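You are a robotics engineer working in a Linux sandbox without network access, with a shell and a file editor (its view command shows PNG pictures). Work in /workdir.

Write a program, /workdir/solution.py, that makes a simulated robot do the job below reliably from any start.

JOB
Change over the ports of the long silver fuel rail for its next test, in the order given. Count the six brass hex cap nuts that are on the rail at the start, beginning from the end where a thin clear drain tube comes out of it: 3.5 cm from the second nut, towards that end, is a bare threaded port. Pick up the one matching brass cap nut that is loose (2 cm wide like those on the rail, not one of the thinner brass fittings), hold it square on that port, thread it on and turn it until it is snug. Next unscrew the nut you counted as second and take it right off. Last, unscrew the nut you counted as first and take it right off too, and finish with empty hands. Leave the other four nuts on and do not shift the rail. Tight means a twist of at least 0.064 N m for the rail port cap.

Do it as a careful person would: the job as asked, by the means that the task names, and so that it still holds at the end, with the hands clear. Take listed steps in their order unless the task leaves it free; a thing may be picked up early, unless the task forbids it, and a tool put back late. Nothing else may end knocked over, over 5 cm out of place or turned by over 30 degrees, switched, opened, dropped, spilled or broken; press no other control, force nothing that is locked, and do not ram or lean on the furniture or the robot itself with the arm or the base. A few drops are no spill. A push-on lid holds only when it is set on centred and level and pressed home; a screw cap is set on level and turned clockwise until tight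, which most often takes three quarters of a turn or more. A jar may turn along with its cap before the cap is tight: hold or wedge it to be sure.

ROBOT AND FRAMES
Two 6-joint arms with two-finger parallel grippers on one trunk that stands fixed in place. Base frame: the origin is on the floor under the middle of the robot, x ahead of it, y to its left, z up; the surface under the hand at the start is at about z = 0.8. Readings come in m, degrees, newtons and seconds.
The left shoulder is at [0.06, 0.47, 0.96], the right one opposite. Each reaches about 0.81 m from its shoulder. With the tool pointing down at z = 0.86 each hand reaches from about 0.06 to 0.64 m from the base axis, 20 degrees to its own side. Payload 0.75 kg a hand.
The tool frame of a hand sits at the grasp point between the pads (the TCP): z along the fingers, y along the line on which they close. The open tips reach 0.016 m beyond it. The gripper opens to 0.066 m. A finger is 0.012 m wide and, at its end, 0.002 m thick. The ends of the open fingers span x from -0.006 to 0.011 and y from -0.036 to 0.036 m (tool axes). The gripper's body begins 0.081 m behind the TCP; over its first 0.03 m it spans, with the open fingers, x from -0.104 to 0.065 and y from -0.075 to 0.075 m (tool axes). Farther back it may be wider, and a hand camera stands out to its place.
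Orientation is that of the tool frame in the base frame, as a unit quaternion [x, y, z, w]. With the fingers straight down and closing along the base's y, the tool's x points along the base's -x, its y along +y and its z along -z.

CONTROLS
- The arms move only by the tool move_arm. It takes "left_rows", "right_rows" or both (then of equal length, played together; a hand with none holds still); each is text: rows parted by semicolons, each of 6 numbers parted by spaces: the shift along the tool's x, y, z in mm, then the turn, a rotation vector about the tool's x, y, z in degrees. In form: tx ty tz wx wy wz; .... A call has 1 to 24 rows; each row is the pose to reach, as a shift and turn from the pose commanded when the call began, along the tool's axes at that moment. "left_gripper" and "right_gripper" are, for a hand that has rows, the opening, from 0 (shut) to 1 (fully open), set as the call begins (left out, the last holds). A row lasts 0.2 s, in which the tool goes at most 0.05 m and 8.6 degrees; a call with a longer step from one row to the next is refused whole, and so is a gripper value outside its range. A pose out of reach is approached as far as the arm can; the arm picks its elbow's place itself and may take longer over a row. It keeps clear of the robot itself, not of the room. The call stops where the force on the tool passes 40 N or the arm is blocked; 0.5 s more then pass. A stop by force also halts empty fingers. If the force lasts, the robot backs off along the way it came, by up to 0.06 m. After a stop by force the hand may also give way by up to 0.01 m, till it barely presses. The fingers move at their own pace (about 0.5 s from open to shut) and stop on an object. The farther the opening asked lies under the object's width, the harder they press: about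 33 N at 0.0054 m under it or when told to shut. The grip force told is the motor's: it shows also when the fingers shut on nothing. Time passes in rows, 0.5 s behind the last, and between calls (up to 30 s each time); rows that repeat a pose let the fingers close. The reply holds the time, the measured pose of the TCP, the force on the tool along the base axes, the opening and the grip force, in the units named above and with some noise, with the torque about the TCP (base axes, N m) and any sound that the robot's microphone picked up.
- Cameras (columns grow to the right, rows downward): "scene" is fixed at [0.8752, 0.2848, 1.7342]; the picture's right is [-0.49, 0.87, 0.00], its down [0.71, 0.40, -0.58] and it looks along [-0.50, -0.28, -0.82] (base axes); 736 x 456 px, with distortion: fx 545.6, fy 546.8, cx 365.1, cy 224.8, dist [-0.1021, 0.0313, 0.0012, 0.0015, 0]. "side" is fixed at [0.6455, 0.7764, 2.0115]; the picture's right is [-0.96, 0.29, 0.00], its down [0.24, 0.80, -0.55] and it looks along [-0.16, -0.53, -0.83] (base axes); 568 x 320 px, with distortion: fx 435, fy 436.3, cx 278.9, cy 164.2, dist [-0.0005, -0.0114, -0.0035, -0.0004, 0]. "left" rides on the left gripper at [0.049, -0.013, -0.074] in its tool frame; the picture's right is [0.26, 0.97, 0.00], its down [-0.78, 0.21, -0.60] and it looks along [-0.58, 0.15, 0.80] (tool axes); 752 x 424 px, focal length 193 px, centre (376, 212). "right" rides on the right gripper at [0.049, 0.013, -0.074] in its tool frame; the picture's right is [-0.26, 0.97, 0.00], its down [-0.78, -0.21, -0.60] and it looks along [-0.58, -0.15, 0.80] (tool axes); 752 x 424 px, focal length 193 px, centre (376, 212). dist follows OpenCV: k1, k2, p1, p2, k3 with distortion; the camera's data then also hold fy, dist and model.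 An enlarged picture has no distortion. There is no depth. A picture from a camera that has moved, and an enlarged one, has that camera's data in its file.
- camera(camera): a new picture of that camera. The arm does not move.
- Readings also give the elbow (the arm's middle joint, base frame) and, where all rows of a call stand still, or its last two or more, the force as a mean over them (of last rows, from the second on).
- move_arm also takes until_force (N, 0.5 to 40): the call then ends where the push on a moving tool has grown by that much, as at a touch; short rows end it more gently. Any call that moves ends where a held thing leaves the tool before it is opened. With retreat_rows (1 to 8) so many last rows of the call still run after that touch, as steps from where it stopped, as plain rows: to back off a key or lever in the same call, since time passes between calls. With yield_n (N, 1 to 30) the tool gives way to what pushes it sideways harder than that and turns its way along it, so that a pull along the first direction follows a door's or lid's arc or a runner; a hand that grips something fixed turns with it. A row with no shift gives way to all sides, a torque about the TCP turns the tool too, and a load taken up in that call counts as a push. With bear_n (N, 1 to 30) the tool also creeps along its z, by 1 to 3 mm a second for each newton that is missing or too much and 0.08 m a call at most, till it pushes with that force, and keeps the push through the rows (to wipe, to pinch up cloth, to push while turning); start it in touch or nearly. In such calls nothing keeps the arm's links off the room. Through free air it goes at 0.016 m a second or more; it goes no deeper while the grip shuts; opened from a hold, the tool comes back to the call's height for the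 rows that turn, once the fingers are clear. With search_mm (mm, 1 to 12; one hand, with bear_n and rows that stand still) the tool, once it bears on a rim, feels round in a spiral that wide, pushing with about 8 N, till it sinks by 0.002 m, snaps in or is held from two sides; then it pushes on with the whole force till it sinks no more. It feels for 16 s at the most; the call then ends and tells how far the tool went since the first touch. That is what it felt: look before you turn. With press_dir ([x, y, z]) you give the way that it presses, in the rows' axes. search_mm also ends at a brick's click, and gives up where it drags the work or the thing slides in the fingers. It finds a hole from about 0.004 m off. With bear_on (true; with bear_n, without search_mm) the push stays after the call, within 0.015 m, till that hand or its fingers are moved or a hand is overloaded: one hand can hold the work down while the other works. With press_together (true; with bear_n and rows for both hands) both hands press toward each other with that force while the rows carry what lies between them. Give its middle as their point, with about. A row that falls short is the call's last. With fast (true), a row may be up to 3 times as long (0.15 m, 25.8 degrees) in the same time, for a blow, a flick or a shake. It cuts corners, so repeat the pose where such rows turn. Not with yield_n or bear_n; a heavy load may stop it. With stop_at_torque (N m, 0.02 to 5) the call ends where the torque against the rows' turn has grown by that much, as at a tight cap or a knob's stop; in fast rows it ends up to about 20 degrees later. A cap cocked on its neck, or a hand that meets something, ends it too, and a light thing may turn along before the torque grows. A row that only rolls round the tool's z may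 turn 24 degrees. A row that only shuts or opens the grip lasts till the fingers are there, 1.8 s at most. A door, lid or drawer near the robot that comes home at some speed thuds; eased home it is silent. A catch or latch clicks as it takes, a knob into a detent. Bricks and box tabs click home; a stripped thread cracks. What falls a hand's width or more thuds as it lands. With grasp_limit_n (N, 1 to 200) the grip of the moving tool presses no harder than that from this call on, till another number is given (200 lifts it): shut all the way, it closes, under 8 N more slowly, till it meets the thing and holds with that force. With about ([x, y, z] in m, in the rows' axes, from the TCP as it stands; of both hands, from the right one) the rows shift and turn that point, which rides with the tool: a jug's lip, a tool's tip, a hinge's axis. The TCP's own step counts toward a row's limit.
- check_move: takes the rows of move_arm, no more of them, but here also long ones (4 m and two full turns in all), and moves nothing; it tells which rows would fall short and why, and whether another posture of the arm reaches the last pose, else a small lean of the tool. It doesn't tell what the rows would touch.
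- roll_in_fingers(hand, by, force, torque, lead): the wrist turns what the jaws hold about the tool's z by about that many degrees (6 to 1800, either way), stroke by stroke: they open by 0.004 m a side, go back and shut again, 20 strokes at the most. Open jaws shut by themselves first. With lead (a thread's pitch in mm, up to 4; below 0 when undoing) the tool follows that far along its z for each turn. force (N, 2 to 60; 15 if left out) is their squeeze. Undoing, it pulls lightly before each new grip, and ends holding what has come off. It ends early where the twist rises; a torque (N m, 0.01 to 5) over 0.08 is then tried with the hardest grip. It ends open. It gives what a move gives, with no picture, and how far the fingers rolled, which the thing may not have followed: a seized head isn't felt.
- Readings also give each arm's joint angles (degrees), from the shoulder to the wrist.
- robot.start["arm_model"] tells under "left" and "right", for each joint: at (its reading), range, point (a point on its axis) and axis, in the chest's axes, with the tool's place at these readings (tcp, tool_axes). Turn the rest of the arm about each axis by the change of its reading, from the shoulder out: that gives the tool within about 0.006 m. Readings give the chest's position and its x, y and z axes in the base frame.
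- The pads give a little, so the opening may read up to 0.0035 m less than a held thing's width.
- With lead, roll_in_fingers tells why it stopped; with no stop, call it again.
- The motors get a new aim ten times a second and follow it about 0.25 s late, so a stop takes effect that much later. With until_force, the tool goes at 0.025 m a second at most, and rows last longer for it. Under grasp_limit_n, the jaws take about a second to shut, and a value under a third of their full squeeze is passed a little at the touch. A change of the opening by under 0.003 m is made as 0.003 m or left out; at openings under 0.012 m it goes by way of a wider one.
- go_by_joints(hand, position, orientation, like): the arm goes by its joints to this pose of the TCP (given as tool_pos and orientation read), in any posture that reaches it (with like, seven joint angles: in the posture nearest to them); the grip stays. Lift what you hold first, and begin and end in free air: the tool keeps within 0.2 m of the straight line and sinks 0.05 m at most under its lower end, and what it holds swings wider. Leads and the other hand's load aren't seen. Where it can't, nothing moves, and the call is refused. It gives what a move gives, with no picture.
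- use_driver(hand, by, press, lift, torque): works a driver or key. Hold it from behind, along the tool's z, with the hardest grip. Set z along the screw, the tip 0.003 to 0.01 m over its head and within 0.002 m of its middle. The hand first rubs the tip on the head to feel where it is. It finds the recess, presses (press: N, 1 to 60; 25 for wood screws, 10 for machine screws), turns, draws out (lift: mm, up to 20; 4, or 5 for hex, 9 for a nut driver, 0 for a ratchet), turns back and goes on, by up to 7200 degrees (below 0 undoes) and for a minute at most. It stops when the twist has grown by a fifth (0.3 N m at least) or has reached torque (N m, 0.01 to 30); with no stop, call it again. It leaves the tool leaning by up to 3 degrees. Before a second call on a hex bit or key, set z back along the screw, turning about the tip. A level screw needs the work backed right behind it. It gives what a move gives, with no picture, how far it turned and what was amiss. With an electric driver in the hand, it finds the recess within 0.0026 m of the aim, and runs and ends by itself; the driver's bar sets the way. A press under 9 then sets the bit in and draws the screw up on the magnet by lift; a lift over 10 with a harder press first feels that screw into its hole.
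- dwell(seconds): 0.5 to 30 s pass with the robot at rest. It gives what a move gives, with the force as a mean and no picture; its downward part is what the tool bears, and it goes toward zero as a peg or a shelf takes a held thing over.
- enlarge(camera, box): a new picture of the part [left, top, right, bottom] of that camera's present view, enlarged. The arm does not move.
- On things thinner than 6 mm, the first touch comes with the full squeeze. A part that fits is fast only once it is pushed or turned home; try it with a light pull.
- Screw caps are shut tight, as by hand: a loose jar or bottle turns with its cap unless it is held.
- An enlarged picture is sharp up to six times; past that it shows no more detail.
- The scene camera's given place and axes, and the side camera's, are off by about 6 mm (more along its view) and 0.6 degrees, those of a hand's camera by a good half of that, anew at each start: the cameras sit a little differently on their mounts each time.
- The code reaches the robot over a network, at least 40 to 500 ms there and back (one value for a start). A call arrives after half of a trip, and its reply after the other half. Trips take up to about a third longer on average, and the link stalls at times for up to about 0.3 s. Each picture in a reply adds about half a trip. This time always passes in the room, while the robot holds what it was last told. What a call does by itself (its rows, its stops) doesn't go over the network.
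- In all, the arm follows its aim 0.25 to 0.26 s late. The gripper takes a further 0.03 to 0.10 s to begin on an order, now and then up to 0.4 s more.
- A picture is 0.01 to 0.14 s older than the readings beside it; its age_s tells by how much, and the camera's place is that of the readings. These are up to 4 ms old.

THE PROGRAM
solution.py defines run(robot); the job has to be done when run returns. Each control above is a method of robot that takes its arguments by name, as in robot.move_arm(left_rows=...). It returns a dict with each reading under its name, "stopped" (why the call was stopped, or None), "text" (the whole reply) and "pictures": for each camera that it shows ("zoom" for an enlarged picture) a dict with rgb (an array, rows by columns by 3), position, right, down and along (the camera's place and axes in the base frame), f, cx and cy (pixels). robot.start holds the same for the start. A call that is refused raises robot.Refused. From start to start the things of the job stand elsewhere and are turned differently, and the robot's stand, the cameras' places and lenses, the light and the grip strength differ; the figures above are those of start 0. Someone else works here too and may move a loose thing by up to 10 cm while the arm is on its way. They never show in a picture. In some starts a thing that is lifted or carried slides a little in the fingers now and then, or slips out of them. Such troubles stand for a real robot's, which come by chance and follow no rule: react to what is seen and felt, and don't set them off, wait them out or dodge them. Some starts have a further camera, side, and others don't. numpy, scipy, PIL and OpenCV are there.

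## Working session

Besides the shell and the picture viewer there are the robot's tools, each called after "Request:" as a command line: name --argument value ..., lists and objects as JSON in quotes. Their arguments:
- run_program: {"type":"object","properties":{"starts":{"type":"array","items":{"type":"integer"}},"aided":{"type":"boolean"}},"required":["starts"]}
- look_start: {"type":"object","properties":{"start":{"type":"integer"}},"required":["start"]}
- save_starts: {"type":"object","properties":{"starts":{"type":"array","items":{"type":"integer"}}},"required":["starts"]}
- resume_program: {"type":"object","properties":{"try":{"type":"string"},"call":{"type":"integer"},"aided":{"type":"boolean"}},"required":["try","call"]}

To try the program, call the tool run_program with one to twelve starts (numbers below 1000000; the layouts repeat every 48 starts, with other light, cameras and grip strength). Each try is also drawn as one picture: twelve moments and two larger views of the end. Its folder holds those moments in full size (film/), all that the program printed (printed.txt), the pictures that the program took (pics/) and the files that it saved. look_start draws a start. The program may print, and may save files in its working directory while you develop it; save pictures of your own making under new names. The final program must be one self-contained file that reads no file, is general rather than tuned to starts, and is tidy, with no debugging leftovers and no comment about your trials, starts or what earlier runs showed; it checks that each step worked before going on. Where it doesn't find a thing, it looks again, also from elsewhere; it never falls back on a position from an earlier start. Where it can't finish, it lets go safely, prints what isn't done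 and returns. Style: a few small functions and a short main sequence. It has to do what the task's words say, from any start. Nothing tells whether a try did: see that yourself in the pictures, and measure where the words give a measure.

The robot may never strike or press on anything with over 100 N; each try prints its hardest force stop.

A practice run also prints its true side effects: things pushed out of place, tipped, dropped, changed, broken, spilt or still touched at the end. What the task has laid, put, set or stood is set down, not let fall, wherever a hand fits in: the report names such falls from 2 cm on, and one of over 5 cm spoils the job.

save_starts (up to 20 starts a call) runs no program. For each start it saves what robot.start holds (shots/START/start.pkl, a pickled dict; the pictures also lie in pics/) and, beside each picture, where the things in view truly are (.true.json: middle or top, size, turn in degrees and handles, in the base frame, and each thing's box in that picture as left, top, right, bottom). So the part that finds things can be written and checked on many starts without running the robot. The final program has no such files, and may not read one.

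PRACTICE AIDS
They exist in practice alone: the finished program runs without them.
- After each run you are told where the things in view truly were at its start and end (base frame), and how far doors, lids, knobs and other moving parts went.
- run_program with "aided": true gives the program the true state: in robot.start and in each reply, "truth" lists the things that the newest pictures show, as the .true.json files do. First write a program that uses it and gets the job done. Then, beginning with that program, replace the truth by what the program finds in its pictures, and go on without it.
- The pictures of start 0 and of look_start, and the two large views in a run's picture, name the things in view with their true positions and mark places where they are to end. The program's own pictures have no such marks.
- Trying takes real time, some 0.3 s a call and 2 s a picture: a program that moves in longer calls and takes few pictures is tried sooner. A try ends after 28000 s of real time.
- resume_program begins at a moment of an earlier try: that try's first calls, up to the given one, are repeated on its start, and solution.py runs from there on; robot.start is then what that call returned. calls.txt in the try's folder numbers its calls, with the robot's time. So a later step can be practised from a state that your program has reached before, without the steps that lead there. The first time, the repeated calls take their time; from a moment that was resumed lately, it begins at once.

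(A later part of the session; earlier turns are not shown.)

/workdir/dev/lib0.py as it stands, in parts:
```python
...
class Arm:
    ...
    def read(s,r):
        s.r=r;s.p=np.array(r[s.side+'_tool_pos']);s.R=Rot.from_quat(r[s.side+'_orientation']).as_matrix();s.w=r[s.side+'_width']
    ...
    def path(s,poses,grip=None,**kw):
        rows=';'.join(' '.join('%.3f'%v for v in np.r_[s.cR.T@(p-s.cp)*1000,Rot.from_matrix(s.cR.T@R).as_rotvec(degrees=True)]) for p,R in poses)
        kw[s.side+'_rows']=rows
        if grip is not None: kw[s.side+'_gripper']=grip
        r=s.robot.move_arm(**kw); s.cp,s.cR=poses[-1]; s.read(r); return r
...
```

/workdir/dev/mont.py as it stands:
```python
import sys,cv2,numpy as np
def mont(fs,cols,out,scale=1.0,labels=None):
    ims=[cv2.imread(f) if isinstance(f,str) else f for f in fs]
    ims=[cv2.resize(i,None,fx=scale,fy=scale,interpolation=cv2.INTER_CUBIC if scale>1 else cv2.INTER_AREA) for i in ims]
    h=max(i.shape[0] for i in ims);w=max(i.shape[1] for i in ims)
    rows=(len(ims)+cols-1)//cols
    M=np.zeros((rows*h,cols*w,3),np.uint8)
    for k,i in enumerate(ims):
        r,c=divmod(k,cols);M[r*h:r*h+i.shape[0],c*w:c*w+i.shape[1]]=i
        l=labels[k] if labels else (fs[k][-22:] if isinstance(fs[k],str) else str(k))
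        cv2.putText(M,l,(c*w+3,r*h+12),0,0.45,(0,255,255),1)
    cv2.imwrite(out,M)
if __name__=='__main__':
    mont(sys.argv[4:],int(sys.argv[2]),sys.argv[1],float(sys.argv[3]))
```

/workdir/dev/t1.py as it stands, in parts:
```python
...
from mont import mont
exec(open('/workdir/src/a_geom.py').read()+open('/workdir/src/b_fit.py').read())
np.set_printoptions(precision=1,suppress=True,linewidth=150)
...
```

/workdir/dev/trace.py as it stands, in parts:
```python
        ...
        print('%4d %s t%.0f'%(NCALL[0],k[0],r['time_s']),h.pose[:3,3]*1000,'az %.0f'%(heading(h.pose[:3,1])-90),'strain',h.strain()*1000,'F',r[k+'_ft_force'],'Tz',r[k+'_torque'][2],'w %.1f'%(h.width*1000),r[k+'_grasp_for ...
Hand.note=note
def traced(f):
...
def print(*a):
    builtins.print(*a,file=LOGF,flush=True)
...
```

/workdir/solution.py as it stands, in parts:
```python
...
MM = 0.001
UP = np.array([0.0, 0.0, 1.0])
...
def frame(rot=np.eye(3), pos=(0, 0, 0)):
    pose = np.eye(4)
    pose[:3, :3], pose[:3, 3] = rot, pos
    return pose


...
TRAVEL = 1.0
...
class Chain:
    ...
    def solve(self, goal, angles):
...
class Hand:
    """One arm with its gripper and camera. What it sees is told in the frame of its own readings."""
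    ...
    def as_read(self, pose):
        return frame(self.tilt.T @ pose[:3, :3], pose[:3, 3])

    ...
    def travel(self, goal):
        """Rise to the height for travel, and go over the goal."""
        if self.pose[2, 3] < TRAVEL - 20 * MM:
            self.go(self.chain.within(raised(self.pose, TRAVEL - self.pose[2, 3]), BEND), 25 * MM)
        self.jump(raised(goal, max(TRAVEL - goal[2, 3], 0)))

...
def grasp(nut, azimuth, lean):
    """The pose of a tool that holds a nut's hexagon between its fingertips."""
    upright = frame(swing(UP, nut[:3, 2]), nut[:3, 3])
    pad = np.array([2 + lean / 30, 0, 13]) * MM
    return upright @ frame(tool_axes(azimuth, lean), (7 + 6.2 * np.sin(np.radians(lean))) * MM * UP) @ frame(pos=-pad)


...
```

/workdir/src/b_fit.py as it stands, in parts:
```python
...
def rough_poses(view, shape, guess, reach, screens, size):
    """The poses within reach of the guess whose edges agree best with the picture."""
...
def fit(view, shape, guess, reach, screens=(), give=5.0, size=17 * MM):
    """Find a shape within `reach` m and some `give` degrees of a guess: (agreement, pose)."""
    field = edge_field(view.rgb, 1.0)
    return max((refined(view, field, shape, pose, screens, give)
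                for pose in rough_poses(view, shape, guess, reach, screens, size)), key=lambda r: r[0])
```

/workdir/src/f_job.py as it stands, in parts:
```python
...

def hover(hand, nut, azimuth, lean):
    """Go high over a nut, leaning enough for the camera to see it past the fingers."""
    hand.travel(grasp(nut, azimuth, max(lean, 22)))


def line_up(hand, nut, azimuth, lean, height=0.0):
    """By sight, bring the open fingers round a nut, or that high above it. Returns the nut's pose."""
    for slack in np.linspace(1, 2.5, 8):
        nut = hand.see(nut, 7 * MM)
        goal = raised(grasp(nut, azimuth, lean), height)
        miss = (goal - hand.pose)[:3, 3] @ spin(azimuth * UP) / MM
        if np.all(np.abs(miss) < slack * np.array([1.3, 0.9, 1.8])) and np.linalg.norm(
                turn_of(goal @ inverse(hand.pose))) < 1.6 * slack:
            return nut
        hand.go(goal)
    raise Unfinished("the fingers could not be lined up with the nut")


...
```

```bash
cd /workdir; tail -n 42 runs/014_start15/log.txt | cut -c1-190; echo; tail -n 14 runs/014_start28/log.txt | cut -c1-190; python3 dev/mont.py dev/m.png 3 0.7 $(ls runs/014_start15/ov*.jpg | tail -3) $(ls runs/014_start28/ov*.jpg | tail -3); ls runs/014_start28/pics
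```

```text
  16 r t15 [294.3  -4.2 992.6] az 70 strain [  57.9 -464.9   50.1] F [-7.6, -13.9, -3.8] Tz -0.01 w 25.2 0.0  
>> spot []
  18   fit Nut 0.49 [316.4 -18.2 792.3] tilt [-1.5  3.6] yaw -20.5 d [ 2.6  1.4 -7.7] tool [ 75.6 -27.  185.3] ax [-23.4   3. ]
  19 r t18 [313.   -3.4 892.9] az 70 strain [-1.1 -0.4 -1.6] F [-10.3, -21.5, -1.9] Tz 0.04 w 25.2 0.0  
  20   fit Nut 0.73 [310.6  -6.  799.1] tilt [-1.9  0.5] yaw -14.9 d [-0.6 -0.3  7.8] tool [ 4.3  1.6 93.8] ax [-0.4  1.8]
  21 r t20 [307.2  -2.3 845.2] az 69 strain [-0.1 -1.5 -3.6] F [-0.2, 0.5, 5.5] Tz -0.04 w 25.2 0.0  
>> line_up [75.041, 0.0, 0.024]
  22   fit Nut 0.72 [307.2  -4.7 800.6] tilt [ 0.1 -0. ] yaw -14.0 d [-0.3  0.6  1.4] tool [ 2.2 -0.9 44.6] ax [ 0.1 -0. ]
  23 r t22 [307.5  -3.3 842.6] az 75 strain [ 0.1 -0.9 -1.6] F [-1.6, -1.4, -1.8] Tz 0.05 w 25.2 0.2  
  24   fit Nut 0.71 [307.   -5.4 798.9] tilt [0.1 0.2] yaw -14.5 d [-0.2 -0.7 -1.7] tool [ 1.9 -0.1 43.8] ax [0.1 0.1]
  25 r t24 [309.3  -3.5 819.8] az 70 strain [-1.4 -0.8 -2.6] F [1.4, 3.0, 4.3] Tz -0.03 w 25.2 0.1  
>> line_up [75.516, 0.0, 0.0]
  26   fit Nut 0.72 [306.6  -5.2 799.2] tilt [0.2 0.2] yaw -13.7 d [-0.4  0.2  0.3] tool [ 2.5  2.  20.6] ax [-0.2 -0.2]
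  27 r t25 [305.9  -3.  817.5] az 75 strain [-0.2 -1.  -0.9] F [-6.9, -13.7, 2.0] Tz -0.01 w 25.2 0.0  
  28   fit Nut 0.71 [307.1  -5.4 798.9] tilt [0.1 0.3] yaw -13.8 d [ 0.5 -0.3 -0.3] tool [ 1.9 -1.9 18.6] ax [0.2 0.3]
  29 r t27 [307.9  -2.9 818.5] az 75 strain [-0.5 -1.5 -0.5] F [-7.4, -15.7, -1.3] Tz 0.03 w 25.2 0.0  
  30   fit Nut 0.73 [306.6  -5.1 798.6] tilt [0.2 0.4] yaw -14.0 d [-0.5  0.3 -0.3] tool [ 2.4  0.5 19.9] ax [-0.1  0.4]
  31 r t29 [308.2  -2.9 818.6] az 75 strain [-0.8 -1.5 -0.6] F [-2.7, -4.1, 0.6] Tz -0.01 w 16.0 32.9  
  32 r t30 [309.   -3.8 846.8] az 75 strain [-1.6 -0.6  1.2] F [-0.3, -0.5, -7.6] Tz 0.01 w 16.0 32.7  
  33   fit Nut 0.66 [308.   -6.1 827.8] tilt [2.5 0. ] yaw -14.3 d [0.6 0.  1. ] tool [ 2.3  0.2 19. ] ax [-0.2 -2. ]
>> set_on_port [0.0, 55.701]
  34 r t32 [301.9 -15.5 995. ] az 75 strain [-0.2  0.5  0.8] F [0.2, 0.1, -7.2] Tz -0.02 w 16.0 33.1  
  35 r t34 [362.1  12.9 971.7] az 56 strain [-60.4 -27.9  24.1] F [12.4, 23.3, 2.5] Tz -0.05 w 16.0 32.9  
>> spot []
  37   fit Nut 0.71 [373.1   8.9 864.3] tilt [0.4 0.3] yaw -0.0 d [ 0.3  1.1 -3.7] tool [ 32.1 -11.2 102.6] ax [-19.3  -0.3]
  38 r t36 [378.3 -23.4 930.1] az 56 strain [-1.9 -0.  -1.8] F [-15.2, -23.0, -5.3] Tz 0.04 w 16.0 33.4  
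  39   fit Port 0.91 [376.5 -25.7 867.3] tilt [0.1 0.5] yaw -27.3 d [ 1.  -0.2  3. ] tool [ 3.5  2.3 62.7] ax [-1.  -1.7]
  40 r t38 [376.1 -22.4 909.6] az 56 strain [-0.5 -0.8 -3.1] F [2.6, 3.1, 5.6] Tz -0.03 w 16.0 32.9  
  41   fit Nut 0.73 [375.2 -24.4 890.8] tilt [-0.5 -0.5] yaw 26.4 d [-0.1 -0.   0.2] tool [ 2.4  0.3 18.7] ax [-0.  -1.9]
  41   fit Port 0.75 [376.7 -25.4 868.1] tilt [-0.   0.1] yaw -27.3 d [ 0.1 -0.2  0.8] tool [ 2.7 -0.7 41.5] ax [-0.8 -2. ]
### SEAT [-1.4  1.  22.7] [-0.5 -0.5] [-0.   0.1] [-0.5 -0.8 -3.1]
  42 r t40 [378.2 -23.4 906. ] az 56 strain [-0.7 -0.   0.6] F [2.0, 3.4, 6.7] Tz -0.12 w 16.0 33.2  
  43   fit Nut 0.72 [377.3 -25.4 887.2] tilt [-0.3 -0.4] yaw 26.5 d [-0.   0.  -0.1] tool [ 2.4  0.3 18.8] ax [-0.2 -2. ]
  43   fit Port 0.84 [376.4 -25.6 867.3] tilt [0.  0.2] yaw -27.3 d [-0.2 -0.2 -0.8] tool [ 3.3  1.6 38.6] ax [-0.8 -2. ]
### SEAT [ 0.8  0.3 19.8] [-0.3 -0.4] [0.  0.2] [-0.7 -0.   0.6]
  44 r t41 [376.  -24.6 897.6] az 56 strain [1.4 0.9 5.4] F [15.2, 22.5, 2.0] Tz 0.01 w 16.0 33.0  
  45   fit Nut 0.70 [375.  -26.7 878.8] tilt [-0.2 -0.1] yaw 26.1 d [ 0. -0.  0.] tool [ 2.4  0.3 18.8] ax [-0.2 -1.8]
  45   fit Port 0.80 [376.5 -25.7 867.5] tilt [0.  0.2] yaw -27.3 d [ 0.  -0.1  0.2] tool [ 0.8 -0.  30.1] ax [-0.5 -1.8]
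### SEAT [-1.5 -1.  11.3] [-0.2 -0.1] [0.  0.2] [1.4 0.9 5.4]
  46 r t43 [378.6 -24.9 899.7] az 56 strain [-1.2  1.2 -2.1] F [-14.3, -21.3, -4.2] Tz -0.03 w 16.0 32.8  
  47   fit Nut 0.74 [377.7 -26.9 880.9] tilt [-0.4 -0.5] yaw 26.2 d [0. 0. 0.] tool [ 2.3  0.3 18.7] ax [ 0.  -1.8]
  47   fit Port 0.41 [372.7 -27.8 870.1] tilt [0.2 0.2] yaw -27.3 d [-3.8 -2.1  2.6] tool [ 6.1  4.2 29.4] ax [-0.9 -1.9]

   3   fit Fingers 0.99 [ 353.3  470.8 1043.1] tilt [-1.6 -0. ] yaw 0.4 d [1.3 0.9 1. ] 
   5 r t7 [ 351.4 -468.6 1042.7] az -0 strain [ 0.9  0.2 -0. ] F [13.0, 1.0, 4.7] Tz -0.06 w 65.9 0.1  
   6   fit Fingers 0.99 [ 352.4 -467.8 1043.8] tilt [-1.8 -0.3] yaw 0.1 d [1.  0.8 1.1] 
>> pick_up []
>> find_cap []
   9   fit Nut 0.25 [ 428.5 -126.   822.6] tilt [-0.2  0.5] yaw -12.8 d [29.7 11.2 22.6] 
  10   fit Nut 0.62 [353.7 -91.2 815.8] tilt [0.4 0.2] yaw -15.0 d [15.9  7.8 15.8] 
>> stances [146.7]
<< STANCE [('left', 50, array([-75.,  -9.])), ('left', 45, array([-66., -18.]))]
  11 l t12 [ 351.1  469.9 1042. ] az 0 strain [ 1.2 -0.5  0.3] F [7.1, 0.5, 0.8] Tz -0.05 w 25.4 0.1  
  12 l t14 [330.2 -88.7 989.3] az -45 strain [ 22.1 558.1  53. ] F [-6.9, 19.2, -1.7] Tz 0.24 w 25.4 0.1  
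>> spot []
  14   fit Nut 0.33 [ 345.9 -118.   805.4] tilt [-2.6  1.5] yaw -17.8 d [ 5.  -0.2  5.4] tool [103.3 -11.5 155.3] ax [-40.6  -0.2]
  15   fit Nut 0.20 [ 398.2 -152.3  800.8] tilt [ 0.4 -0.7] yaw 27.4 d [ 2.9 -8.1  0.8] tool [ 62.1   1.  200.9] ax [-44.3   0.3]
000_left.json
000_left.png
000_right.json
000_right.png
000_scene.json
000_scene.png
000_side.json
000_side.png
003_zoom.json
003_zoom.png
007_zoom.json
007_zoom.png
008_scene.json
008_scene.png
009_scene.json
009_scene.png
010_zoom.json
010_zoom.png
011_zoom.json
011_zoom.png
015_zoom.json
015_zoom.png
016_zoom.json
016_zoom.png
017_zoom.json
017_zoom.png
```

View /workdir/dev/m.png

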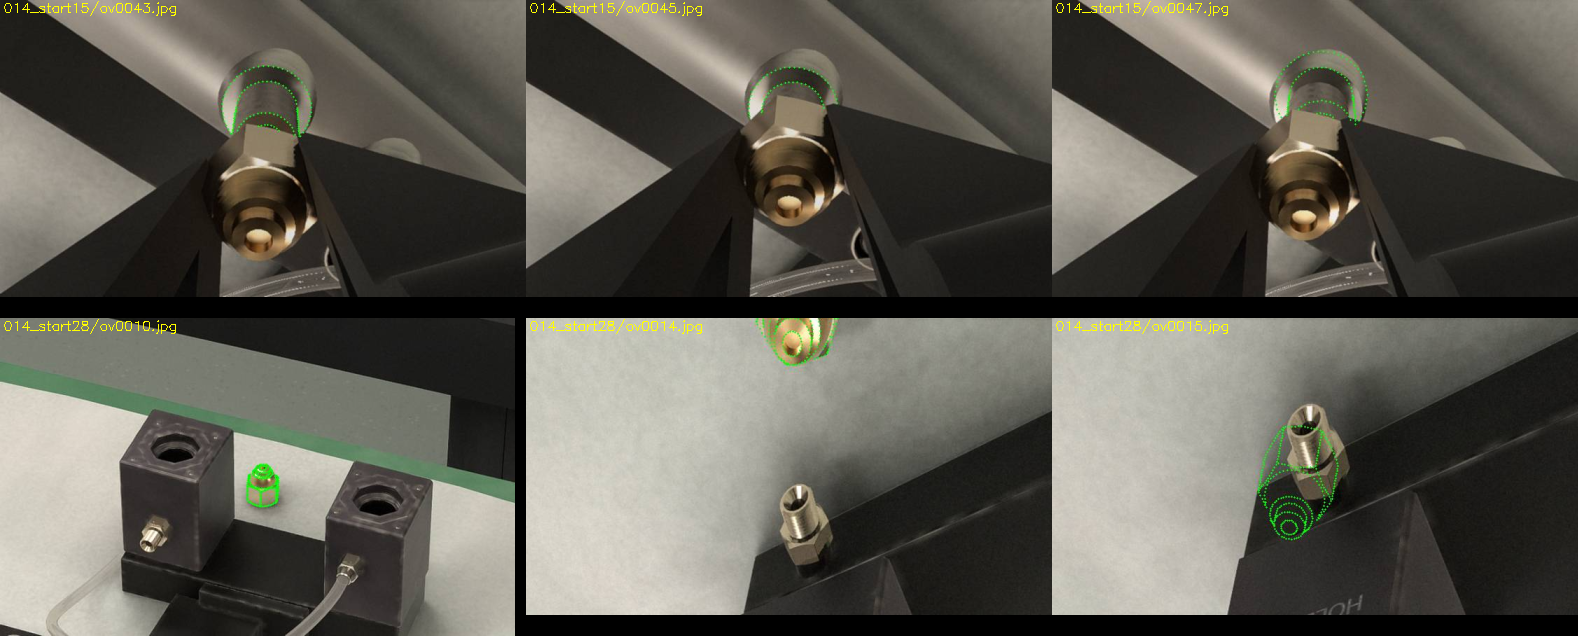

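```bash
cd /workdir; cat > dev/ed.py <<'EOF'
def sub(f,a,b,n=1):
    s=open(f).read(); assert s.count(a)>=1,(f,a); open(f,'w').write(s.replace(a,b) if n==0 else s.replace(a,b,n))
def block(f,a,b,new):
    s=open(f).read(); i=s.index(a); j=s.index(b,i+1) if b else len(s); open(f,'w').write(s[:i]+new+s[j:])
EOF
python3 - <<'EOF'
import sys;sys.path.insert(0,'dev')
from ed import *
sub('src/b_fit.py',"for pose in rough_poses(view, shape, guess, reach, screens, size)), key","for pose in [guess, *rough_poses(view, shape, guess, reach, screens, size)]), key")
block('src/f_job.py','def hover','def line_up','''def hover(hand, nut, azimuth, lean):
    """Go high over a nut, to where the camera sees it past the fingers."""
    pose = grasp(nut, azimuth, max(lean, 15)) @ frame(pos=[-25 * MM, 0, 0])
    hand.travel(pose @ frame(pos=(TRAVEL - pose[2, 3]) / pose[2, 2] * UP))


''')
sub('dev/trace.py',"Hand.note=note","""        if JOINTS:
            m=h.chain.solve(h.as_read(h.pose),h.angles)
            print('       J meant',np.round(h.angles-getattr(h,'_a',h.angles),2).tolist(),'got',np.round(m-getattr(h,'_m',m),2).tolist(),'lead',np.round(h.lead,2).tolist(),'lag',np.round(h.angles+h.lead-m,2).tolist());h._a=h.angles;h._m=m
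JOINTS=True
Hand.note=note""")
EOF
cat src/[a-f]_*.py dev/trace.py > solution.py;  python3 -c "import ast;ast.parse(open('solution.py').read())"
```

```text
(no output)
```

Request:
run_program --starts '[15,28]' --aided true

```text
start 15: the program ran to its end; ended at 525 s after 389 calls; force stops 0; side effects: none; picture: runs/015_start15/film.png
truly, at the start (base frame, m): fuel rail assembly middle [0.45, 0.045, 0.844], turned -179.0 degrees; rail port cap middle [0.364, 0.161, 0.879], turned -179.0 degrees; rail port cap middle [0.363, 0.197, 0.879], turned -179.0 degrees; rail port cap middle [0.374, -0.169, 0.879], turned -179.0 degrees; rail port cap middle [0.369, 0.012, 0.879], turned -179.0 degrees; rail port cap middle [0.361, 0.274, 0.879], turned -179.0 degrees; holder drain tube middle [0.427, 0.077, 0.845]; rail port cap middle [0.359, 0.31, 0.879], turned -179.0 degrees; rail port cap middle [0.3, 0.0, 0.811], turned -90.0 degrees; rail drain tube middle [0.205, -0.282, 0.841]; small centring ring middle [0.684, 0.121, 0.807], turned -90.0 degrees; drilled centring ring middle [0.689, -0.095, 0.807], turned -90.0 degrees; two-clip lead housing middle [0.651, 0.316, 0.808], turned -179.0 degrees; large centring ring middle [0.683, 0.018, 0.807], turned -90.0 degrees
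truly, at the end (base frame, m): fuel rail assembly middle [0.45, 0.045, 0.844], turned -179.0 degrees; rail port cap middle [0.359, 0.31, 0.879], turned -179.0 degrees; rail port cap middle [0.361, 0.274, 0.879], turned -179.0 degrees; socket latch button middle [0.6, -0.515, 0.883], slid to -0.0 (shut 0.0, open 0.004); rail drain tube middle [0.205, -0.282, 0.841]; rail port cap middle [0.363, 0.197, 0.879], turned -179.0 degrees; rail port cap middle [0.364, 0.161, 0.879], turned -179.0 degrees; test key middle [0.608, -0.639, 0.863], slid to -0.0 (shut 0.0, open 0.002); crocodile clip middle [0.635, 0.527, 0.804], turned -90.0 degrees; rail port cap middle [0.481, -0.194, 0.811], turned 174.0 degrees; clip jaw lever middle [0.635, 0.54, 0.804], turned to -0.0 degrees (shut 0.0, open 26.0); rail port cap middle [0.488, 0.192, 0.811], turned -155.0 degrees; power key middle [0.608, -0.694, 0.863], slid to -0.0 (shut 0.0, open 0.002); two-clip lead middle [0.655, 0.427, 0.802]; two-clip lead middle [0.661, 0.425, 0.803]; clip jaw lever middle [0.67, 0.546, 0.804], turned to -0.0 degrees (shut 0.0, open 26.0)
truly, parts that move: clip jaw lever turns from 0 (shut) to 26 (open) degrees: -0 at the start, -0 to -0 on the way, -0 at the end; clip jaw lever turns from 0 (shut) to 26 (open) degrees: -0 at the start, -0 to -0 on the way, -0 at the end; socket latch button slides from 0 (shut) to 4 (open) mm: -0 at the start, -0 to -0 on the way, -0 at the end; test key slides from 0 (shut) to 2 (open) mm: -0 at the start, -0 to -0 on the way, -0 at the end; power key slides from 0 (shut) to 2 (open) mm: -0 at the start, -0 to -0 on the way, -0 at the end; ohm key slides from 0 (shut) to 2 (open) mm: -0 at the start, -0 to -0 on the way, -0 at the end; clip jaw lever turns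 from 0 (shut) to 26 (open) degrees: -0 at the start, -0 to -0 on the way, -0 at the end
REAL 1017 s

start 28: the program crashed; ended at 46 s after 39 calls; force stops 0; side effects: rail cap is still touched; rail cap does not stay where it was left; picture: runs/015_start28/film.png
truly, at the start (base frame, m): fuel rail assembly middle [0.498, -0.061, 0.844], turned 0.0 degrees; rail port cap middle [0.35, -0.1, 0.811], turned -90.0 degrees; holder drain tube middle [0.521, -0.094, 0.845]; rail port cap middle [0.579, 0.151, 0.879], turned 0.0 degrees; rail port cap middle [0.581, -0.179, 0.879], turned 0.0 degrees; rail port cap middle [0.581, -0.215, 0.879], turned 0.0 degrees; rail port cap middle [0.58, -0.03, 0.879], turned 0.0 degrees; rail port cap middle [0.582, -0.292, 0.879], turned 0.0 degrees; rail port cap middle [0.582, -0.328, 0.879], turned 0.0 degrees
truly, at the end (base frame, m): fuel rail assembly middle [0.498, -0.061, 0.844], turned 0.0 degrees; rail port cap middle [0.582, 0.003, 0.904], turned -85.0 degrees; rail port cap middle [0.58, -0.03, 0.879], turned 0.0 degrees; holder drain tube middle [0.521, -0.094, 0.845]; rail port cap middle [0.579, 0.151, 0.879], turned 0.0 degrees; rail port cap middle [0.581, -0.179, 0.879], turned 0.0 degrees; small centring ring middle [0.734, 0.021, 0.807], turned -90.0 degrees; large centring ring middle [0.733, -0.082, 0.807], turned -90.0 degrees; rail port cap middle [0.581, -0.215, 0.879], turned 0.0 degrees; short cap screw middle [0.789, 0.046, 0.808], turned -90.0 degrees; short cap screw middle [0.807, 0.047, 0.808], turned -90.0 degrees; two-clip lead housing middle [0.701, 0.216, 0.808], turned -179.0 degrees; short cap screw middle [0.827, 0.05, 0.808], turned -90.0 degrees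; drilled centring ring middle [0.739, -0.195, 0.807], turned -90.0 degrees; A15 lead housing middle [0.738, 0.222, 0.808], turned -180.0 degrees; rail port cap middle [0.582, -0.292, 0.879], turned 0.0 degrees
truly, parts that move: clip jaw lever turns from 0 (shut) to 26 (open) degrees: -0 at the start, -0 to -0 on the way, -0 at the end; clip jaw lever turns from 0 (shut) to 26 (open) degrees: -0 at the start, -0 to -0 on the way, -0 at the end; socket latch button slides from 0 (shut) to 4 (open) mm: -0 at the start, -0 to -0 on the way, -0 at the end; test key slides from 0 (shut) to 2 (open) mm: -0 at the start, -0 to -0 on the way, -0 at the end
REAL 57 s
Traceback (most recent call last):
  File "solution.py", line 972, in run
    try: _run(Counted(robot))
         ~~~~^^^^^^^^^^^^^^^^
  File "solution.py", line 910, in run
    set_on_port(hand, rail, lean, azimuth, held)
    ~~~~~~~~~~~^^^^^^^^^^^^^^^^^^^^^^^^^^^^^^^^^
  File "solution.py", line 958, in g
    print('>>',f.__qualname__,[round(float(x),3) for x in a if isinstance(x,(int,float))]);r=f(*a,**k)
                                                                                             ~^^^^^^^^
  File "solution.py", line 829, in set_on_port
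    cap = hand.see(hand.pose @ held, 5 * MM, view=view)
  File "solution.py", line 485, in see
    raise Unfinished(f"the {self.side} hand lost sight of the {shape.__name__.lower()}")
<run_path>.Unfinished: the left hand lost sight of the nut
```

```bash
cd /workdir; grep -n -A200 '>> set_on_port' runs/015_start15/log.txt | cut -d- -f2- | cut -c1-175 | sed -n 8,75p; grep -E 'TURN|STANCE|LOWER' runs/015_start15/log.txt | tr '\n' ';'
```

```text
  35 r t34 [378.  -23.7 931.9] az 56 strain [-1.2 -1.1 -0.7] F [-15.9, -23.3, -4.8] Tz 0.0 w 16.0 33.1  
       J meant [-7.42, 8.16, -2.38, -0.4, -6.53, 11.87] got [-3.6, 8.67, -6.42, 0.83, 10.79, -2.73] lead [-0.16, -0.4, -0.9, 0.15, 0.15, -0.15] lag [-0.13, -0.45, -0.67, 0.19,
  36   fit Port 0.90 [376.1 -25.9 867. ] tilt [0.4 0.4] yaw -27.3 d [0.5 0.5 0.5] tool [ 3.1  0.2 64.9] ax [-0.7 -0. ]
  37 r t35 [377.1 -24.9 909. ] az 56 strain [-0.6 -0.1 -1.1] F [3.0, 4.2, 5.6] Tz 0.01 w 16.0 33.3  
       J meant [0.01, 0.19, 4.1, 0.0, -4.27, 0.39] got [0.01, -0.2, 4.75, -0.0, -4.54, 0.31] lead [0.05, -0.4, -0.3, 0.11, -0.1, 0.15] lag [0.09, -0.06, -0.72, 0.15, 0.4, 0.21
  38   fit Nut 0.74 [376.2 -26.2 889.3] tilt [-0.6 -0.6] yaw 27.7 d [ 0. -0.  0.] tool [ 1.8  0.  19.7] ax [0.2 0.1]
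  38   fit Port 0.82 [376.1 -25.8 867.1] tilt [0.1 0.1] yaw -27.3 d [-0.4 -0.4  0.2] tool [ 1.8  0.3 41.8] ax [-0.8 -0. ]
### SEAT [ 0.  -0.4 22.2] [-0.6 -0.6] [0.1 0.1] [-0.6 -0.1 -1.1]
  39 r t37 [377.1 -24.7 905.5] az 56 strain [-0.   0.2  0.5] F [-1.3, -2.9, 3.9] Tz 0.03 w 16.0 33.4  
       J meant [0.03, 0.17, 0.27, -0.0, -0.43, 0.06] got [0.01, 0.4, -0.07, 0.01, -0.08, 0.03] lead [0.16, -0.4, -0.3, 0.1, -0.1, 0.15] lag [0.21, -0.3, -0.38, 0.13, 0.05, 0.2
  40   fit Nut 0.72 [376.1 -26.1 885.7] tilt [-0.4 -0.4] yaw 27.5 d [ 0.   0.  -0.1] tool [ 1.8  0.  19.8] ax [0.1 0.1]
  40   fit Port 0.86 [376.1 -26.  867.1] tilt [0.1 0.1] yaw -27.3 d [-0.1 -0.2 -0. ] tool [ 1.9  0.1 38.4] ax [-0.6 -0. ]
### SEAT [ 0.1 -0.1 18.6] [-0.4 -0.4] [0.1 0.1] [-0.   0.2  0.5]
  41 r t39 [377.  -24.7 903.1] az 56 strain [ 0.   0.1 -0.6] F [3.1, 3.7, 5.4] Tz 0.02 w 16.0 33.0  
       J meant [0.01, 0.08, 0.42, -0.0, -0.5, 0.06] got [0.01, 0.05, 0.37, -0.0, -0.42, 0.05] lead [0.16, -0.4, -0.3, 0.08, -0.1, 0.15] lag [0.22, -0.26, -0.33, 0.11, -0.03, 0
  42   fit Nut 0.73 [376.  -26.1 883.5] tilt [-0.5 -0.6] yaw 27.5 d [-0.  -0.   0.2] tool [ 1.9  0.  19.6] ax [0.3 0.1]
  42   fit Port 0.85 [376.  -26.1 867.3] tilt [0.2 0.2] yaw -27.3 d [-0.  -0.1  0.2] tool [ 2.   0.  35.8] ax [-0.7 -0. ]
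### SEAT [-0.   0.  16.2] [-0.5 -0.6] [0.2 0.2] [ 0.   0.1 -0.6]
  43 r t40 [376.9 -24.5 899.5] az 56 strain [ 0.1 -0.2  0.6] F [-3.4, -6.6, 3.9] Tz -0.03 w 16.0 33.2  
       J meant [-0.0, 0.08, 0.42, -0.0, -0.5, 0.04] got [0.02, 0.4, -0.04, 0.01, -0.1, 0.04] lead [0.11, -0.4, -0.3, 0.04, -0.1, 0.15] lag [0.15, -0.57, 0.13, 0.06, -0.44, 0.2
  44   fit Nut 0.70 [375.9 -26.  879.9] tilt [-0.4 -0.2] yaw 27.4 d [ 0.  -0.  -0.1] tool [ 1.9  0.  19.6] ax [0.2 0.2]
  44   fit Port 0.80 [376.1 -25.9 866.9] tilt [0.2 0.2] yaw -27.3 d [ 0.1  0.2 -0.4] tool [ 1.7 -0.1 32.6] ax [-0.5 -0. ]
### SEAT [-0.2 -0.1 12.9] [-0.4 -0.2] [0.2 0.2] [ 0.1 -0.2  0.6]
  45 r t42 [377.5 -23.8 897.3] az 56 strain [-0.4 -0.6 -0.8] F [0.3, 1.6, 4.7] Tz 0.03 w 16.0 33.3  
       J meant [-0.02, 0.14, 0.31, -0.0, -0.45, 0.02] got [-0.01, 0.08, 0.27, -0.01, -0.6, 0.14] lead [-0.12, -0.4, -0.3, -0.01, -0.1, 0.15] lag [-0.09, -0.51, 0.17, 0.02, -0.
  46   fit Nut 0.69 [376.5 -25.2 877.7] tilt [-0.4 -0.7] yaw 27.4 d [-0.1  0.   0.1] tool [ 1.9  0.1 19.6] ax [ 0.3 -0. ]
  46   fit Port 0.82 [375.9 -25.6 867.5] tilt [0.2 0.2] yaw -27.3 d [-0.2  0.3  0.5] tool [ 2.6  0.3 29.8] ax [-0.7 -0. ]
### SEAT [ 0.5  0.5 10.2] [-0.4 -0.7] [0.2 0.2] [-0.4 -0.6 -0.8]
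  47 r t44 [377.  -24.8 896. ] az 55 strain [-0.5 -0.1 -1.2] F [17.1, 23.9, 0.6] Tz -0.04 w 16.0 33.0  
       J meant [0.02, -0.16, 0.62, -0.0, -0.46, 0.06] got [-0.03, -0.69, 1.52, 0.03, -1.23, 0.21] lead [0.16, -2.78, -0.3, -0.04, -0.1, 0.15] lag [0.24, -2.36, -0.73, -0.04, 0
  48   fit Nut 0.70 [376.1 -26.  876.3] tilt [-0.6 -0.9] yaw 27.2 d [ 0.1  0.  -0.1] tool [ 1.8  0.  19.7] ax [0.2 0. ]
  48   fit Port 0.72 [376.  -25.7 867.3] tilt [0.2 0.2] yaw -27.3 d [ 0.1 -0.  -0.2] tool [ 1.7  0.3 28.7] ax [-1.1  0. ]
### SEAT [ 0.1 -0.4  9. ] [-0.6 -0.9] [0.2 0.2] [-0.5 -0.1 -1.2]
  49 r t45 [376.6 -24.7 895.7] az 55 strain [-0.2  0.2 -2.2] F [-11.8, -18.7, -1.2] Tz -0.01 w 16.0 32.8  
       J meant [0.03, 0.15, -0.02, 0.0, -0.12, 0.05] got [0.11, 0.08, -0.08, -0.2, 0.12, 0.13] lead [0.16, -0.57, -0.67, -0.03, -0.1, 0.15] lag [0.16, -0.08, -1.04, 0.16, 0.24
  50   fit Nut 0.72 [375.7 -26.  875.9] tilt [-0.7 -0.7] yaw 27.2 d [ 0.  0. -0.] tool [ 1.8  0.  19.7] ax [0.2 0.1]
  50   fit Port 0.70 [376.1 -25.6 867.3] tilt [0.2 0.2] yaw -27.3 d [ 0.1  0.  -0. ] tool [ 1.4 -0.  28.4] ax [-1.  -0.2]
### SEAT [-0.4 -0.4  8.6] [-0.7 -0.7] [0.2 0.2] [-0.2  0.2 -2.2]
  51 r t46 [377.3 -24.1 893.6] az 55 strain [-0.4 -0.1 -0.4] F [-17.1, -22.4, -2.1] Tz 0.03 w 16.0 33.1  
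       J meant [-0.03, 0.14, -0.2, -0.0, 0.06, -0.03] got [-0.01, 0.75, -0.98, -0.03, 0.64, 0.05] lead [-0.16, -0.4, -0.9, -0.04, 0.15, -0.15] lag [-0.17, -0.52, -0.49, 0.18, 
  52   fit Nut 0.71 [376.3 -25.6 873.9] tilt [-0.4 -0.2] yaw 27.1 d [-0.  -0.   0.1] tool [ 1.9  0.  19.7] ax [0.1 0. ]
  52   fit Port 0.70 [376.3 -25.8 867. ] tilt [0.2 0.2] yaw -27.3 d [ 0.2 -0.1 -0.3] tool [ 2.1 -0.  26.6] ax [-0.6 -0.2]
### SEAT [0.1 0.2 6.9] [-0.4 -0.2] [0.2 0.2] [-0.4 -0.1 -0.4]
  53 r t48 [377.2 -24.2 892. ] az 55 strain [-0.6 -0.2 -0.9] F [4.1, 6.2, 5.5] Tz -0.02 w 16.0 33.5  
       J meant [0.01, -0.02, 0.44, -0.0, -0.42, 0.05] got [0.0, 0.01, 0.28, -0.0, -0.29, 0.03] lead [0.06, -0.68, -0.3, -0.08, -0.1, 0.15] lag [0.05, -0.84, 0.26, 0.14, -0.47,
  54   fit Nut 0.71 [376.2 -25.6 872.3] tilt [-0.5 -0.3] yaw 27.1 d [ 0.  0. -0.] tool [ 1.8  0.  19.7] ax [0.2 0. ]
  54   fit Port 0.74 [376.2 -25.9 867.5] tilt [0.2 0.2] yaw -27.3 d [-0.1 -0.1  0.5] tool [ 2.1 -0.1 24.5] ax [-0.6 -0.2]
### SEAT [0.  0.3 4.8] [-0.5 -0.3] [0.2 0.2] [-0.6 -0.2 -0.9]
  55 r t50 [377.  -24.3 890. ] az 55 strain [ 0.2  0.1 -0.7] F [-16.2, -25.8, -1.9] Tz 0.0 w 16.0 32.7  
       J meant [-0.04, 0.22, -0.05, -0.0, -0.17, -0.02] got [-0.01, 0.11, 0.17, 0.05, -0.19, 0.01] lead [-0.16, -0.4, -0.9, -0.12, -0.1, -0.15] lag [-0.19, -0.46, -0.56, 0.05,
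  56 r t51 [377.9 -23.7 889.8] az 56 strain [-0.7 -0.5 -0.5] F [-11.9, -17.6, 0.4] Tz -0.03 w 25.2 0.1  
       J meant [0.0, 0.0, 0.0, 0.0, 0.0, 0.0] got [-0.04, 0.01, 0.01, -0.02, -0.3, -0.53] lead [-0.16, -0.4, -0.9, -0.12, -0.1, -0.15] lag [-0.15, -0.47, -0.56, 0.07, -0.15, 0
  57 r t52 [377.8 -24.1 923.1] az 56 strain [-0.6 -0.1  1.2] F [-0.1, -1.0, -8.1] Tz 0.01 w 25.2 0.0  
       J meant [0.0, -0.82, -5.18, 0.02, 5.98, -0.53] got [-0.04, -0.77, -4.95, 0.08, 5.8, -0.41] lead [-0.16, -2.8, -0.9, 0.14, 0.15, -0.15] lag [-0.12, -2.92, -0.79, 0.28, 0
>> tighten []
>> stances [146.7]
<< STANCE [('right', 10, array([-11., 121.])), ('right', 20, array([-11., 121.]))]
  58 r t54 [378.  -23.9 924.3] az 56 strain [-0.8 -0.3 -0. ] F [0.4, 0.7, -7.3] Tz 0.02 w 25.2 0.1  
       J meant [0.0, 0.0, 0.0, 0.0, 0.0, 0.0] got [0.01, -0.03, -0.17, -0.05, 0.1, 0.0] lead [-0.16, -2.8, -0.9, 0.14, 0.15, -0.15] lag [-0.13, -2.89, -0.62, 0.33, 0.18, -0.07
  59 r t55 [363.6 -43.  988.1] az 56 strain [-0.9 -1.6  0.9] F [0.0, -0.8, -7.5] Tz 0.06 w 25.2 0.1  
       J meant [0.09, -7.4, 1.03, -0.04, 6.36, -0.47] got [0.16, -7.04, 0.57, -0.04, 6.45, -0.59] lead [0.16, -2.68, -0.9, -0.15, 0.15, -0.15] lag [0.12, -3.13, -0.16, 0.04, 0
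  60 r t56 [372.9 -30.  975.1] az 55 strain [-10.2 -14.6  13.9] F [14.6, 21.4, 3.7] Tz -0.02 w 25.2 0.1  
       J meant [0.0, 0.0, 0.0, 0.0, 0.0, 0.0] got [0.04, -6.67, 14.56, -0.36, -19.31, 1.79] lead [0.16, -2.68, -0.9, -0.15, 0.15, -0.15] lag [0.08, 3.54, -14.72, 0.41, 19.4, -
>> spot []
  62   fit Nut 0.70 [375.4 -25.4 869.4] tilt [-0.3 -0.1] yaw 26.4 d [-0.2  0.9  2.9] tool [ 16.8   0.9 104.5] ax [-11.7  -0. ]
>> stances [146.7]
<< STANCE [('right', 10, array([-11., 121.])), ('right', 20, array([-11., 121.]))]
  63 r t59 [374.8 -25.2 926.8] az 55 strain [ 0.1 -0.4 -2.1] F [2.5, 2.4, 6.4] Tz -0.03 w 25.2 0.0  
<< STANCE [('right', 0, array([-10., 122.])), ('right', 10, array([-10., 122.]))];<< STANCE [('right', 10, array([-11., 121.])), ('right', 20, array([-11., 121.]))];<< STANCE [('right', 10, array([-11., 121.])), ('right', 20, array([-11., 121.]))];TURN 21 -0.5;TURN 42 0.0;TURN 63 0.0;TURN 84 -0.0;TURN 105 0.3;TURN 126 -0.4;TURN 128 -0.2;TURN 149 0.1;TURN 170 0.2;TURN 191 0.3;TURN 212 0.1;TURN 233 0.1;TURN 248 -0.3;TURN 269 -0.3;TURN 290 -0.3;TURN 311 -0.2;TURN 332 -0.0;TURN 353 -0.1;TURN 369 -0.6;TURN 390 -0.1;TURN 411 -0.2;TURN 432 -0.3;TURN 452 -0.3;TURN 474 -0.3;TURN 489 -0.8;TURN 509 0.1;TURN 530 0.3;TURN 551 0.4;TURN 572 0.1;TURN 593 -0.0;TURN 609 -0.5;TURN 630 1.0;TURN 650 1.0;TURN 671 1.0;TURN 692 1.1;TURN 713 0.9;TURN 728 0.6;TURN 748 12.4;<< STANCE [('left', 10, array([-122.,   10.])), ('left', 20, array([-122.,   10.]))];<< STANCE [('left', 10, array([-122.,   10.])), ('left', 20, array([-122.,   10.]))];TURN 102;TURN 220;TURN 340;TURN 459;TURN 578;TURN 697;TURN 817;LOWER True;<< STANCE [('right', 0, array([-22., 110.])), ('right', 10, array([-22., 110.]))];<< STANCE [('right', 0, array([-23., 109.])), ('right', 10, array([-23., 109.]))];TURN 102;TURN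 222;TURN 342;TURN 462;TURN 581;TURN 700;TURN 820;LOWER True;
```

```bash
cd /workdir; tail -n 22 runs/015_start28/log.txt | cut -c1-190; python3 dev/mont.py dev/m.png 3 0.7 $(ls runs/015_start28/ov*.jpg | tail -6)
```

```text
  26   fit Nut 0.69 [ 327.5 -115.2  800.6] tilt [ 1.1 -0.2] yaw -20.0 d [ 0.4 -0.2  0.6] tool [12.6  1.8 21.3] ax [-45.6  -0.1]
  27 l t32 [ 324.1 -109.5  823.3] az -50 strain [-1.7  1.4  1. ] F [4.6, -20.3, -10.1] Tz 0.37 w 25.4 0.1  
       J meant [-0.18, -0.05, 0.3, -0.56, -0.25, 0.48] got [-0.33, -0.1, 0.5, -0.48, -0.62, 0.25] lead [-0.16, -2.67, -0.3, -0.15, -0.1, 0.15] lag [-0.07, -3.11, 0.4, -1.04, -0.28, 1.09]
  28   fit Nut 0.70 [ 326.7 -114.9  800.2] tilt [ 1.1 -0.1] yaw -20.0 d [-0.8  0.2 -0.4] tool [12.1 -1.2 20.5] ax [-45.5  -0. ]
  29 l t34 [ 324.5 -109.4  824.7] az -50 strain [-2.1  1.3 -0.4] F [5.3, -15.1, -2.5] Tz -0.04 w 16.0 32.5  
       J meant [0.0, 0.0, 0.0, 0.0, 0.0, 0.0] got [-0.05, -0.17, 0.11, -0.17, -0.1, 0.13] lead [-0.16, -2.67, -0.3, -0.15, -0.1, 0.15] lag [-0.01, -2.94, 0.3, -0.87, -0.19, 0.96]
  30 l t35 [ 323.9 -109.   851.4] az -50 strain [-1.5  0.9  2.9] F [1.1, -3.4, -9.4] Tz -0.32 w 16.0 32.5  
       J meant [0.0, -3.32, -0.3, 9.23, 2.14, -9.68] got [0.01, -3.07, -0.05, 8.18, 1.8, -8.74] lead [-0.15, -2.67, -0.9, 0.15, 0.15, -0.15] lag [-0.02, -3.19, -0.56, 0.48, 0.4, -0.29]
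  31   fit Nut 0.75 [ 327.8 -113.7  828.1] tilt [ 0.1 -0.4] yaw -19.0 d [1.7 0.8 1.2] tool [12.1  0.4 20.8] ax [-45.2  -1. ]
>> set_on_port [45.0, -42.058]
  32 l t38 [ 322.8 -107.8  999.8] az -50 strain [-0.4 -0.3  3.1] F [-0.6, 0.4, -9.2] Tz -0.18 w 16.0 33.0  
       J meant [0.0, -11.1, -10.7, 25.32, 18.0, -28.13] got [0.15, -11.48, -10.02, 25.11, 17.95, -27.82] lead [-0.14, -2.67, -0.9, 0.15, 0.15, -0.15] lag [-0.16, -2.82, -1.24, 0.69, 0.45, -0
  33 l t39 [512.1  26.3 990.6] az -42 strain [-189.7 -134.4   12.3] F [5.7, -6.6, 5.5] Tz 0.01 w 16.0 32.8  
       J meant [0.0, 0.0, 0.0, 0.0, 0.0, 0.0] got [-24.73, -0.91, 2.94, 19.64, -5.41, -27.92] lead [-0.14, -2.67, -0.9, 0.15, 0.15, -0.15] lag [24.57, -1.91, -4.18, -18.95, 5.86, 27.31]
>> spot []
  35   fit Nut 0.84 [574.3 -39.2 871.6] tilt [-1.1 -1.6] yaw -4.4 d [-6.7  5.5  3.6] tool [ 17.8  -7.3 148.2] ax [-44.3  -1.7]
  36 l t43 [566.4  -2.9 939.8] az -42 strain [ 0.7 -0.5  0.8] F [-20.6, 18.9, -2.2] Tz -0.02 w 16.0 32.8  
       J meant [-26.4, 14.88, -14.15, 20.46, -4.96, -30.33] got [-1.64, 15.62, -17.4, 1.11, 1.07, -2.39] lead [-0.16, -0.4, -0.9, 0.15, 0.15, -0.15] lag [-0.21, -0.38, -0.93, 0.41, -0.17, -0
  37   fit Port 0.82 [571.1  -8.2 870.7] tilt [ 0.4 -0.2] yaw -29.4 d [-0.6 -0.6 -1.7] tool [43.8  0.5 53.9] ax [-45.3  -1. ]
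  38 l t45 [567.9  -4.8 919.9] az -42 strain [-0.2  0.1 -3.1] F [4.6, -4.9, 6.4] Tz 0.04 w 16.0 33.3  
       J meant [0.06, 1.68, 1.52, -0.44, -3.19, 0.53] got [-0.02, 1.54, 1.2, -0.05, -3.11, -0.25] lead [0.16, -0.4, -0.3, -0.15, -0.1, 0.15] lag [0.18, -0.25, -0.01, -0.29, -0.49, 0.46]
  39   fit Nut 0.37 [572.6  -9.3 896.5] tilt [0.5 0.4] yaw -11.9 d [-0.1 -0.2 -0.2] tool [12.2  0.1 21. ] ax [-45.9  -0.2]
```

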